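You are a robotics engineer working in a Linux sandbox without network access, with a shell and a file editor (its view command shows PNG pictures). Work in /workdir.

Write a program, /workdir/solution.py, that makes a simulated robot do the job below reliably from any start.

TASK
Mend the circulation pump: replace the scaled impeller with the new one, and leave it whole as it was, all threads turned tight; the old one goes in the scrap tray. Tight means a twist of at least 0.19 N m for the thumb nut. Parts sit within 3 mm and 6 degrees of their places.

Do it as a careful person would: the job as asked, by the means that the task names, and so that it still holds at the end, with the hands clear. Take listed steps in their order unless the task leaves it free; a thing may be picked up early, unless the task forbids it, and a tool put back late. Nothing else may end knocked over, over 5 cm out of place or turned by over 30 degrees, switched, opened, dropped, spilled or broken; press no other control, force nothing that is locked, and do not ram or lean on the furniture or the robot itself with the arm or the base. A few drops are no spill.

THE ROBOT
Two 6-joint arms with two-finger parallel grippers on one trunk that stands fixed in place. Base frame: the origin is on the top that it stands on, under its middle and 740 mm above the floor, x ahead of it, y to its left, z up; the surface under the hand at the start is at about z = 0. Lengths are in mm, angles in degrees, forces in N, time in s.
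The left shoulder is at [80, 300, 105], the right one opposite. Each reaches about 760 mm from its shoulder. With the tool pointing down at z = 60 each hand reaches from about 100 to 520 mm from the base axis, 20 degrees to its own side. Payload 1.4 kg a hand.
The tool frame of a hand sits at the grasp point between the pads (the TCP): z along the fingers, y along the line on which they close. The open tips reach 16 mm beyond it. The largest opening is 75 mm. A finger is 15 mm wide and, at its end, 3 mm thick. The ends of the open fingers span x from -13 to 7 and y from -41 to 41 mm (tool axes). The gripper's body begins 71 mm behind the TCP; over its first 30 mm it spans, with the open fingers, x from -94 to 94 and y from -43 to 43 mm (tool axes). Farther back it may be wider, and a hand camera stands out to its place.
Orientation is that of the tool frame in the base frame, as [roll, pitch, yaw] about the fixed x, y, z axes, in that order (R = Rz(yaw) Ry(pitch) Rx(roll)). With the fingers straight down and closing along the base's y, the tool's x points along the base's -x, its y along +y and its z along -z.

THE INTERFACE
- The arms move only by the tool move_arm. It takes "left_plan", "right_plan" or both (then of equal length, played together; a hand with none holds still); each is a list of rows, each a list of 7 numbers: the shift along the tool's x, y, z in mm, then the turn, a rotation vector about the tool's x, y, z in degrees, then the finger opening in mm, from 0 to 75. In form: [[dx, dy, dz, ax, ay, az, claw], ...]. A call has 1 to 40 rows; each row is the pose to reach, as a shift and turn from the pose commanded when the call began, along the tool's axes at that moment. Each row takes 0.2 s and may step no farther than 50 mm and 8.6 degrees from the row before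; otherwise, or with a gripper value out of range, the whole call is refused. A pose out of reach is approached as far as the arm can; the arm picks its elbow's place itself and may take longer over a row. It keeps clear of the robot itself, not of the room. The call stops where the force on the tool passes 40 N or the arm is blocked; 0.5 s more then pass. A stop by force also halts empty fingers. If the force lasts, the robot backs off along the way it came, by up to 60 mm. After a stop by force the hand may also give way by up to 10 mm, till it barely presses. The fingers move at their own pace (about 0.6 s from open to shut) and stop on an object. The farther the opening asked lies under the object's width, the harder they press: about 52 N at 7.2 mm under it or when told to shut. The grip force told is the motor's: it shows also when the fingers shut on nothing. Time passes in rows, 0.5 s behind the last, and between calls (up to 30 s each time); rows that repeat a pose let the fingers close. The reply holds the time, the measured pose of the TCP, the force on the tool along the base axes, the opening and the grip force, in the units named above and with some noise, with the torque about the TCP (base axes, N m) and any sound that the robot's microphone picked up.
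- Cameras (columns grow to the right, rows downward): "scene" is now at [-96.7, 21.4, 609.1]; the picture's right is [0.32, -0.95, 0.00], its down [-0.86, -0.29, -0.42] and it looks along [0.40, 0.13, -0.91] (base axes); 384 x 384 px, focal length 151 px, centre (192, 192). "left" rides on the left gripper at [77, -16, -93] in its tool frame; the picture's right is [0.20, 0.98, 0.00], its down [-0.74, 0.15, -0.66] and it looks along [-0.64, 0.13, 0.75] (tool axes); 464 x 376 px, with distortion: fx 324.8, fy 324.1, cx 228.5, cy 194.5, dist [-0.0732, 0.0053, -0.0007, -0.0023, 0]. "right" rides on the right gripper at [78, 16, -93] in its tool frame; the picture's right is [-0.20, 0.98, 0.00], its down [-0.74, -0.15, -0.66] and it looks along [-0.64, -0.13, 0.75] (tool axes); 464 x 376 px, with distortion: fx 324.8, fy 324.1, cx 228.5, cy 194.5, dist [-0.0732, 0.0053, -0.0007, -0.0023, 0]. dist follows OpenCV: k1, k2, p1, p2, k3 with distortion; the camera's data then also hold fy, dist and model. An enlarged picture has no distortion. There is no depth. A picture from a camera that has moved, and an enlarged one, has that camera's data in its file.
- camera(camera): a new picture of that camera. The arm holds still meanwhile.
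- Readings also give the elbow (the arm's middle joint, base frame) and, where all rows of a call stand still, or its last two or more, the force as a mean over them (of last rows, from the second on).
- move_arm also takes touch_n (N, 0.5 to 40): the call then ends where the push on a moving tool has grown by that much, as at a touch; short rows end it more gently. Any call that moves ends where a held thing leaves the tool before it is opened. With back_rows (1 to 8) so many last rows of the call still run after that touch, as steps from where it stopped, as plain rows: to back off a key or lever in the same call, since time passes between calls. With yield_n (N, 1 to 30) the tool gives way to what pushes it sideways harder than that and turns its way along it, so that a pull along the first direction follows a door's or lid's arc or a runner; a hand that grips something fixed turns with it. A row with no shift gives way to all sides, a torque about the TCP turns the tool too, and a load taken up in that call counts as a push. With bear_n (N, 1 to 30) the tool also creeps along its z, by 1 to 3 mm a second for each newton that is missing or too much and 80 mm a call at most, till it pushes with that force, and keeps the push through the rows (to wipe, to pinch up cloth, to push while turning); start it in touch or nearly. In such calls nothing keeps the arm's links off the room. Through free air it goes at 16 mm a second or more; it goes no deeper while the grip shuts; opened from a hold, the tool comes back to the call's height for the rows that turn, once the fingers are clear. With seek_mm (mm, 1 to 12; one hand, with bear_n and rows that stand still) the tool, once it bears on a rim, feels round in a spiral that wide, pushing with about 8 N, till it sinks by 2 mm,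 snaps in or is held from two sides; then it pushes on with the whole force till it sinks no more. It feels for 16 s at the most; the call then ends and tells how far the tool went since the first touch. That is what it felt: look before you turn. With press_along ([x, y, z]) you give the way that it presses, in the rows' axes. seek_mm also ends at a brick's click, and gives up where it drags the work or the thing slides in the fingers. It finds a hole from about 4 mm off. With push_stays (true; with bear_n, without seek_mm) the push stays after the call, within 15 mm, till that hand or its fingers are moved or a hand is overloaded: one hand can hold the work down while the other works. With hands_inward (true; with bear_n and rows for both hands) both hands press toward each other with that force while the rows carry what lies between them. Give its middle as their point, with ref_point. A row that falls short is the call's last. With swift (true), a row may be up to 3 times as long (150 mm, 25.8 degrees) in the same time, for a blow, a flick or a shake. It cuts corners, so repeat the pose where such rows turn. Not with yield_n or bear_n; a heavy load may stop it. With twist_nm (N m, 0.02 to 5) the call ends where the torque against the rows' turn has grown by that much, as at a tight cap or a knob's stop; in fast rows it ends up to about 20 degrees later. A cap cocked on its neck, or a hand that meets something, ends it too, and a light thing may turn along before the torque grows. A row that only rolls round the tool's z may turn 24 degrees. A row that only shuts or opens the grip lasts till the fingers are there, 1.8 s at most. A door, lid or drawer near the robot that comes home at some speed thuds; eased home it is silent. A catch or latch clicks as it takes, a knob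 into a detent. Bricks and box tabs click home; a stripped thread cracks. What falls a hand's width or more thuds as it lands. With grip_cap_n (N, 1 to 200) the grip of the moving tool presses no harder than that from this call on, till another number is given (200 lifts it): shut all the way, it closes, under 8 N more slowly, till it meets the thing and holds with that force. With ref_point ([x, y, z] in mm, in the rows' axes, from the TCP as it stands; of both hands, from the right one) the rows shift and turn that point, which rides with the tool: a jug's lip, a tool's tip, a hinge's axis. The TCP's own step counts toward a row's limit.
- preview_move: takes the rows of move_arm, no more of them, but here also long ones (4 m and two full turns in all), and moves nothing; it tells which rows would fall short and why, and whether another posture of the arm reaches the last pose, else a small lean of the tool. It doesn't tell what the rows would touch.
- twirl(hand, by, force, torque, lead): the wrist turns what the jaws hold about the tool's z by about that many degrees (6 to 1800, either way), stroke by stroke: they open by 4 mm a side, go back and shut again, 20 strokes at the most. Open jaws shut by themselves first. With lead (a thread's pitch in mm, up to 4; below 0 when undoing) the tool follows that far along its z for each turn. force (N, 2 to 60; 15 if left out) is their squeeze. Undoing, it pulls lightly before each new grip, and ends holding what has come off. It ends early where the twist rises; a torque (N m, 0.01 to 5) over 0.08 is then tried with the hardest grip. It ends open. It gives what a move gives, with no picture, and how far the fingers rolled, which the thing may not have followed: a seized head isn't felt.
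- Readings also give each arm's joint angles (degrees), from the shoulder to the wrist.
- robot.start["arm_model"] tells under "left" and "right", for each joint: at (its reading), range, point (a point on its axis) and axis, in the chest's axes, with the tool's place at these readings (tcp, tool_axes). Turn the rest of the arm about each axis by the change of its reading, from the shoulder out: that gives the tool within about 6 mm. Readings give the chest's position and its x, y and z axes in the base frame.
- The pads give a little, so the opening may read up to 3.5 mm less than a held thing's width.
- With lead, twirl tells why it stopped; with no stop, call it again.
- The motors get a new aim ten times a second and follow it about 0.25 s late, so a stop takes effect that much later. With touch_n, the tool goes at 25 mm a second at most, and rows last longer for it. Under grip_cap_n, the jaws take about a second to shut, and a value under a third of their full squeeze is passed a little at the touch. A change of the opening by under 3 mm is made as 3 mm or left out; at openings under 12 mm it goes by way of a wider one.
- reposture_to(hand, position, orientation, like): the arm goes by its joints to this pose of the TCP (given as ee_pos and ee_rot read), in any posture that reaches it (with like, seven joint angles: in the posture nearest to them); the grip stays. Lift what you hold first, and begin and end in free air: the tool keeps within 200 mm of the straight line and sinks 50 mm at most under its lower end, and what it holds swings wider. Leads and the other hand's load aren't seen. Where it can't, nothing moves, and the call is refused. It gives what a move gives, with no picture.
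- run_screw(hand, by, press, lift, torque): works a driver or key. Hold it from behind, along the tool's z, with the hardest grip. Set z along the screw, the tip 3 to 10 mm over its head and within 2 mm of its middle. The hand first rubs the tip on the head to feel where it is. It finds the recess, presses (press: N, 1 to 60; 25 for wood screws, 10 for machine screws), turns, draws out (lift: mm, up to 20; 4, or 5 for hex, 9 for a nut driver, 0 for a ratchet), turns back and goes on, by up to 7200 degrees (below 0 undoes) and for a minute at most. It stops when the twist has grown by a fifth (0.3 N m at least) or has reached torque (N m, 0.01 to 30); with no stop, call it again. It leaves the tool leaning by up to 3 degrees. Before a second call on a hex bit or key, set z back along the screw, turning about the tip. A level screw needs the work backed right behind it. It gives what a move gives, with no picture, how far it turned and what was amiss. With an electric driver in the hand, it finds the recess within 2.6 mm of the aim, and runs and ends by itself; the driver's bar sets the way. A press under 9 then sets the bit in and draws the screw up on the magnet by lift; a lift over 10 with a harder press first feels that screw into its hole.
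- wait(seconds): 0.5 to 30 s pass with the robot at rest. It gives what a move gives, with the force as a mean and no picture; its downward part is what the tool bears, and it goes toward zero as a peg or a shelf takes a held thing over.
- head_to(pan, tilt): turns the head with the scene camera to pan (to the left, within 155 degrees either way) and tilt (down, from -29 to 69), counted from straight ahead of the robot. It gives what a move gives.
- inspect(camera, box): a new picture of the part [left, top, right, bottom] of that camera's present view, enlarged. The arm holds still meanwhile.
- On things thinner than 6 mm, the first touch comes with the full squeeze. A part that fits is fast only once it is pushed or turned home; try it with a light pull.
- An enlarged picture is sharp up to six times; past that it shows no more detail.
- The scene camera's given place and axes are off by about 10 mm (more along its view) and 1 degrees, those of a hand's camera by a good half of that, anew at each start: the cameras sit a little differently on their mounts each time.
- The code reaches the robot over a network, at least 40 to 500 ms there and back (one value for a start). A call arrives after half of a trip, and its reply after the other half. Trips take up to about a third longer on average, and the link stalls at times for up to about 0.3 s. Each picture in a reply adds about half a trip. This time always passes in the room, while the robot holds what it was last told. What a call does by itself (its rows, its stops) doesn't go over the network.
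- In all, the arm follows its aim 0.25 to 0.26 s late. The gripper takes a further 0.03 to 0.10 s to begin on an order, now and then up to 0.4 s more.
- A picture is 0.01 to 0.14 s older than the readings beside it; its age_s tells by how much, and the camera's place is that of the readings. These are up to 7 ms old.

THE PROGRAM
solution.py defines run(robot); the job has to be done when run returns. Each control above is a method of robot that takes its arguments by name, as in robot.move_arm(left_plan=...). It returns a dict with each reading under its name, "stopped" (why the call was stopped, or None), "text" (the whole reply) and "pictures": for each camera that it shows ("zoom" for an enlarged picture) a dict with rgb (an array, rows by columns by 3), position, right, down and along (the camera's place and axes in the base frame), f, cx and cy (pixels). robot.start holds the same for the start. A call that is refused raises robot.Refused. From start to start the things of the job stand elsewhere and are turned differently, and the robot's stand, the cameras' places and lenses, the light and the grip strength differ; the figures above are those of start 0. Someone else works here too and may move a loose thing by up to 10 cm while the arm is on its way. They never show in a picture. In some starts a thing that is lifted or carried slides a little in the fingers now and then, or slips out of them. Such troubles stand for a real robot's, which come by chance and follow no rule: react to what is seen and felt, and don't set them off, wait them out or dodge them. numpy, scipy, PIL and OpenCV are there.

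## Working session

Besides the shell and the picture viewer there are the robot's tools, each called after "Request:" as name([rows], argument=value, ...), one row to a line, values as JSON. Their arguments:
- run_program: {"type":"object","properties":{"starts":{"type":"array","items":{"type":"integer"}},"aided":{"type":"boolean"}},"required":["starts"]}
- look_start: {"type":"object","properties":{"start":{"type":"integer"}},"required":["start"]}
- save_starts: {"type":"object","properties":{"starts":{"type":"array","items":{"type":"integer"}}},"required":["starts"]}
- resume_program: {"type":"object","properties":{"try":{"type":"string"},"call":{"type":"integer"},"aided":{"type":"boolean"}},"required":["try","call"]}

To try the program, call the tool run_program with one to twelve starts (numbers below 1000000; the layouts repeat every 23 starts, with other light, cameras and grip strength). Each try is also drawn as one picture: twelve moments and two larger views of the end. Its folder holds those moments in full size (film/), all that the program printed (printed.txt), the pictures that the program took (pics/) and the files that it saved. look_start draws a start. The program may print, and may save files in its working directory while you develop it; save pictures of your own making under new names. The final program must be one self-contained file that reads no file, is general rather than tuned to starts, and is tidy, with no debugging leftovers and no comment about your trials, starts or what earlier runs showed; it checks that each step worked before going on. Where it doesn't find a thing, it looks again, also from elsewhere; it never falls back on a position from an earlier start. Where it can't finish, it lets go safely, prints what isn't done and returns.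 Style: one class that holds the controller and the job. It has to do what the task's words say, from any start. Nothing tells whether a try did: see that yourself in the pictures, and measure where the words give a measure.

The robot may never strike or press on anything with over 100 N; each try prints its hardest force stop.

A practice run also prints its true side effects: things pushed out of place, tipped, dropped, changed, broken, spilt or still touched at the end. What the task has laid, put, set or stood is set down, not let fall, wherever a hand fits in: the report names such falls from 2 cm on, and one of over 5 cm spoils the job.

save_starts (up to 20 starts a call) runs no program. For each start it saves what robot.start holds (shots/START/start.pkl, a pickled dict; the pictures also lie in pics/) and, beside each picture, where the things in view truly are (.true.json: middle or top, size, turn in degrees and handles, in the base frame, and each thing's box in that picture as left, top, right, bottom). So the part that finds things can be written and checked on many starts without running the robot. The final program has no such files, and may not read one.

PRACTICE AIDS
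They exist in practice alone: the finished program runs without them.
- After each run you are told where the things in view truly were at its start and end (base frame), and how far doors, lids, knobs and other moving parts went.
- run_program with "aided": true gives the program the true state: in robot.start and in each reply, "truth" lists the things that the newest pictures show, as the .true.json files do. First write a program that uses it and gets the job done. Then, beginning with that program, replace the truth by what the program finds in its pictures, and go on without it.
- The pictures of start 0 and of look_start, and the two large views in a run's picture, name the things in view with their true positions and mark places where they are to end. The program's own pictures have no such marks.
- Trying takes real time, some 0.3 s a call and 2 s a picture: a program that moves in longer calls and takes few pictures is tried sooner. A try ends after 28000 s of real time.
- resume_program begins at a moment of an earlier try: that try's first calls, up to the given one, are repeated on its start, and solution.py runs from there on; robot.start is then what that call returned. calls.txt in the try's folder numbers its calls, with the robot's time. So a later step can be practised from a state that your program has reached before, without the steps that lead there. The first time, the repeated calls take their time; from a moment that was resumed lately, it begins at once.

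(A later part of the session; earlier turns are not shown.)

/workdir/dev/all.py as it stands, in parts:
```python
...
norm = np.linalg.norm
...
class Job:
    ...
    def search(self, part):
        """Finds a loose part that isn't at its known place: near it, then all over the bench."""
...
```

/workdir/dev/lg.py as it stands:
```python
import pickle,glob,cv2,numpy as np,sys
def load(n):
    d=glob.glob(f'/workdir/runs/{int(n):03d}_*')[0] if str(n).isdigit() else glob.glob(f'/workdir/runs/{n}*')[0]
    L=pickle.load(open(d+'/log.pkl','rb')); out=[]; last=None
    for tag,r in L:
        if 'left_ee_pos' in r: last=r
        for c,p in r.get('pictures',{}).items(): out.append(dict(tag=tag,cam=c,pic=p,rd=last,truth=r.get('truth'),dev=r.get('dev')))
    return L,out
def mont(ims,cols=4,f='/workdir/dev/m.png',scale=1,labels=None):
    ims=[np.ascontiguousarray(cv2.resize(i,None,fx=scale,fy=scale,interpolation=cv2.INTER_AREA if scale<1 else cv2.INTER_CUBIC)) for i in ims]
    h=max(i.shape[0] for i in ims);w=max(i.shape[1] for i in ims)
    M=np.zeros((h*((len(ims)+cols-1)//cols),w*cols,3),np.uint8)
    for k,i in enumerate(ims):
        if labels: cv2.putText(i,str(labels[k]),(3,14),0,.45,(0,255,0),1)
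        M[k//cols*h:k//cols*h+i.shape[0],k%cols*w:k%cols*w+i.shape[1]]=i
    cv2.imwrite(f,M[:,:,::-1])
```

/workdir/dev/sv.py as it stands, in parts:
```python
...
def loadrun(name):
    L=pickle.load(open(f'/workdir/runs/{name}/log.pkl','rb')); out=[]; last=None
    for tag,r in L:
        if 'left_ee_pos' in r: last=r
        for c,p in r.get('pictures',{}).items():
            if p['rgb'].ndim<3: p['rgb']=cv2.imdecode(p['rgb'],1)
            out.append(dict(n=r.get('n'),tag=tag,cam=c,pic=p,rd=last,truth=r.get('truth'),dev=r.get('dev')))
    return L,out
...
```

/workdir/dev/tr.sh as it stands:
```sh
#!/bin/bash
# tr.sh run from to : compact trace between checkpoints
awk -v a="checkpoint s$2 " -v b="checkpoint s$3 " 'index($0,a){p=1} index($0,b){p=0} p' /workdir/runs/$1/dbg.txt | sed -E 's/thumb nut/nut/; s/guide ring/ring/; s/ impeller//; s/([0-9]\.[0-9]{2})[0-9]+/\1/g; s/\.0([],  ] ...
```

```bash
cd /workdir/dev; export OMP_NUM_THREADS=1; ./tr.sh 017_start20 9 10 | grep -E 'straddle|< nut_h|tighten' | sed -E 's/ err.*//; s/ F\[[^]]*\]//' | cut -c1-100; python - <<'EOF'
from sv import *
L,o=loadrun('017_start20')
for tag,r in L:
    if 572<=r['n']<=589 and 'left_ee_pos' in r: print(r['n'],r['left_gripper_width'],r['left_gripper_force'],r['left_force'],r['left_moment'],r['left_joint angles'][-1],[t['yaw'] for t in r.get('truth',[]) if 'nut' in t['name']])
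EOF
```

```text
 > straddle nut/stud call 508 t 679.6
 < straddle (24,-60,-60,60) r470 az-23 z117.8 s-60 t24 w40.5  [479,120,115] t0 y127
 < nut_height nut/stud 6.00 r469 az-23 z113.7 s-15 t23 w39.6  [479,120,115] t0 y128
 < nut_height nut/stud 5.72 r471 az-23 z113.7 s-15 t24 w40  [479,120,115] t0 y11
 < nut_height nut/stud 5.06 r471 az-23 z113.8 s-15 t24 w39.6  [479,120,114] t0 y-99
 < nut_height nut/stud 5.00 r472 az-23 z113.6 s-15 t24 w39.8  [479,120,114] t0 y148
 < nut_height nut/stud 4.50 r470 az-23 z108.7 s-15 t23 w40  [479,120,114] t0 y41
 < nut_height nut/stud 4.44 r470 az-23 z111.3 s-15 t24 w39.6  [479,120,113] t0 y-70
 < nut_height nut/stud 4.01 r471 az-23 z110.9 s-16 t23 w39.8  [479,120,113] t0 y179
 < nut_height nut/stud 3.62 r471 az-23 z112.7 s-15 t24 w40  [479,120,113] t0 y66
 < nut_height nut/stud 3.30 r470 az-23 z111 s-15 t24 w40  [479,120,113] t0 y-51
 < nut_height nut/stud 3.31 r471 az-23 z113.3 s-15 t24 w39.6  [479,120,112] t0 y-160
 < nut_height nut/stud 2.84 r472 az-23 z111.2 s-16 t24 w39.6  [479,120,112] t0 y85
 < nut_height nut/stud 2.67 r471 az-23 z108.5 s-15 t24 w40  [479,120,112] t0 y-24
 < nut_height nut/stud 2.37 r471 az-23 z110.5 s-15 t24 w39.8  [479,120,111] t0 y-132
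 < nut_height nut/stud 2.08 r470 az-23 z107.9 s-15 t24 w39.6  [479,120,111] t0 y114
 < nut_height nut/stud 1.35 r472 az-23 z108.6 s-16 t24 w40  [479,120,111] t0 y3
 < nut_height nut/stud 1.44 r469 az-23 z108.8 s-15 t24 w40  [479,120,110] t0 y-106
 < nut_height nut/stud 1.19 r471 az-23 z108.9 s-15 t24 w39.6  [479,120,110] t0 y140
 < nut_height nut/stud 0.61 r471 az-23 z108.4 s-15 t24 w39.6  [479,121,110] t0 y25
 < nut_height nut/stud 0.21 r470 az-23 z107.1 s-15 t24 w40  [479,121,109] t0 y-88
 < nut_height nut/stud 0.02 r471 az-23 z107.1 s-15 t24 w40  [479,121,109] t0 y160
 > tighten nut/stud 24 -15 21.56 call 580 t 801.5
 < tighten 0.31 r471 az-23 z107.2 s-15 t24 w39.8  [479,120,109] t0 y124
572 24.7 32.9 [-3.7, 0.5, 0.8] [-0.02, 0.31, 0.06] -62.4 [25.0, 35.0]
573 39.6 0.0 [2.2, -0.4, 0.7] [0.0, 0.0, 0.01] -16.6 [25.0, 35.0]
575 25.0 33.4 [-1.9, 0.3, -0.1] [0.02, -0.15, 0.07] -62.6 [-88.0, 35.0]
576 40.0 0.1 [-3.5, 1.2, -2.6] [0.0, -0.05, -0.06] -16.5 [-88.0, 35.0]
578 24.8 37.9 [3.0, -1.1, 1.6] [0.0, 0.24, 0.06] -62.4 [160.0, 35.0]
579 40.0 0.0 [4.0, -0.6, 0.0] [0.03, 0.03, 0.0] -16.7 [160.0, 35.0]
581 24.8 32.9 [2.2, 0.1, -0.1] [-0.01, 0.17, -0.04] -16.4 [159.0, 35.0]
582 24.7 33.4 [-8.3, 1.1, -0.4] [0.02, -0.28, 0.09] -21.7 [153.0, 35.0]
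583 24.7 32.4 [-2.4, 0.6, -0.3] [-0.05, -0.1, 0.1] -27.8 [147.0, 35.0]
584 24.7 32.0 [-1.3, 1.4, -0.1] [-0.06, 0.17, 0.08] -33.2 [141.0, 35.0]
585 24.7 32.6 [-4.0, 1.1, -0.2] [0.03, -0.25, 0.16] -39.8 [135.0, 35.0]
586 24.7 32.8 [-2.4, -0.5, -0.7] [0.0, 0.05, 0.17] -45.6 [129.0, 35.0]
587 24.7 32.5 [-5.0, -0.2, 0.5] [0.1, -0.32, 0.31] -51.7 [124.0, 35.0]
588 39.8 0.1 [-0.8, 0.5, -1.5] [-0.04, -0.04, 0.01] -16.7 [124.0, 35.0]
589 39.8 0.0 [-2.1, 0.7, -1.5] [0.03, -0.03, -0.03] -16.8 [124.0, 35.0]
```

```bash
cd /workdir/dev; export OMP_NUM_THREADS=1; cat > hs.py <<'EOF'
# statistics of the first held fit in each watch
import sys,glob,re,numpy as np,collections
np.set_printoptions(suppress=True,precision=2,linewidth=170)
S=collections.defaultdict(list)
for f in glob.glob(f'/workdir/runs/{sys.argv[1]}_*/dbg.txt'):
    fits=[]
    for l in open(f):
        w=l.split()
        if w and w[0]=='fit': fits.append(l)
        elif w[:2]==['<','watch']:
            if fits:
                n=fits[-1].split()[1]; g=[x for x in fits if x.split()[1]==n][0]
                S[g.split()[2]].append([float(g.split()[3])]+list(map(float,re.search(r'\[(.*)\]',g)[1].split())))
            fits=[]
for k,v in S.items():
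    v=np.array(v); print(k,len(v),'share pct',np.percentile(v[:,0],[0,5,25,50]),'shift pct',np.percentile(np.linalg.norm(v[:,1:4],axis=1),[50,90,98,100]),'mean z',v[:,3].mean().round(2),'rot',np.percentile(np.linalg.norm(v[:,4:6],axis=1),[50,90,100]))
EOF
python hs.py 017
```

```text
nut 99 share pct [0.66 0.71 0.8  0.83] shift pct [0.54 1.47 3.   3.17] mean z -0.32 rot [0.2  0.42 0.63]
cover 53 share pct [0.52 0.58 0.65 0.7 ] shift pct [0.45 0.84 1.52 1.52] mean z 0.1 rot [0.14 0.89 1.12]
ring 45 share pct [0.66 0.74 0.79 0.81] shift pct [0.54 1.02 1.4  1.84] mean z -0.05 rot [0.3  1.08 1.22]
imp 59 share pct [0.55 0.7  0.75 0.8 ] shift pct [1.5  2.31 3.2  3.66] mean z 0.3 rot [0.22 0.52 0.61]
```

```bash
cd /workdir/dev; export OMP_NUM_THREADS=1; cat > fz.py <<'EOF'
from sv import *
import re
for d in sorted(glob.glob(f'/workdir/runs/{sys.argv[1]}_*'),key=lambda d:int(d.split('start')[1])):
    L=pickle.load(open(d+'/log.pkl','rb')); ck={m[1]:int(m[2]) for m in re.finditer(r'checkpoint (s\d+) (\d+)',open(d+'/dbg.txt').read())}; s=d.split('/')[-1]
    ks=list(ck)+['end']; ck['end']=10**9
    for a,b in zip(ks,ks[1:]):
        F=np.array([r['left_force'] for _,r in L if ck[a]<r['n']<=ck[b] and 'left_force' in r])
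        if len(F): s+=' %s %.0f/%.0f/%.0f'%(a,F[:,2].min(),F[:,2].max(),norm(F[:,:2],axis=1).max())
    P=np.array([t['centre']+[t['tilt']] for _,r in L for t in r.get('truth',[]) if t['name']=='pump motor'])
    print(s,'| pump',np.ptp(P,axis=0))
EOF
python fz.py 017
```

```text
017_start0 s0 -2/1/3 s1 -2/5/5 s2 -4/5/5 s3 -3/6/4 s4 -1/6/3 s5 -15/6/5 s6 -2/28/3 s7 -2/2/3 s8 -4/4/5 s9 -2/7/4 s10 -3/4/5 | pump [1. 2. 0. 0.]
017_start7 s0 -2/2/3 s1 -4/7/3 s2 -2/6/5 s3 -2/7/2 s4 -2/10/3 s5 -11/8/4 s6 -2/20/2 s7 -2/4/3 s8 -3/5/5 s9 -2/6/5 s10 -2/6/5 | pump [2. 1. 0. 0.]
017_start9 s0 -3/2/3 s1 -4/6/5 s2 -3/6/5 s3 -3/4/3 s4 -2/9/4 s5 -11/6/11 s6 -2/16/5 s7 -2/6/4 s8 -4/6/8 s9 -2/6/5 s10 -3/7/6 | pump [2. 1. 0. 0.]
017_start14 s0 -2/1/5 s1 -3/6/7 s2 -4/7/4 s3 -2/6/3 s4 -3/6/7 s5 -10/5/4 s6 -15/30/8 s7 -2/5/8 s8 -4/5/3 s9 -3/7/7 s10 -3/7/4 | pump [1. 0. 0. 0.]
017_start16 s0 -3/3/3 s1 -2/5/4 s2 -4/5/4 s3 -5/5/4 s4 -2/5/4 s5 -10/6/4 s6 -13/18/5 s7 -2/6/2 s8 -2/7/5 s9 -4/6/5 | pump [0. 1. 0. 0.]
017_start20 s0 -3/3/6 s1 -4/7/10 s2 -3/7/6 s3 -5/3/6 s4 -4/8/6 s5 -12/4/3 s6 -3/18/6 s7 -3/2/6 s8 -3/3/6 s9 -6/6/9 s10 -4/10/7 | pump [0. 0. 0. 0.]
```

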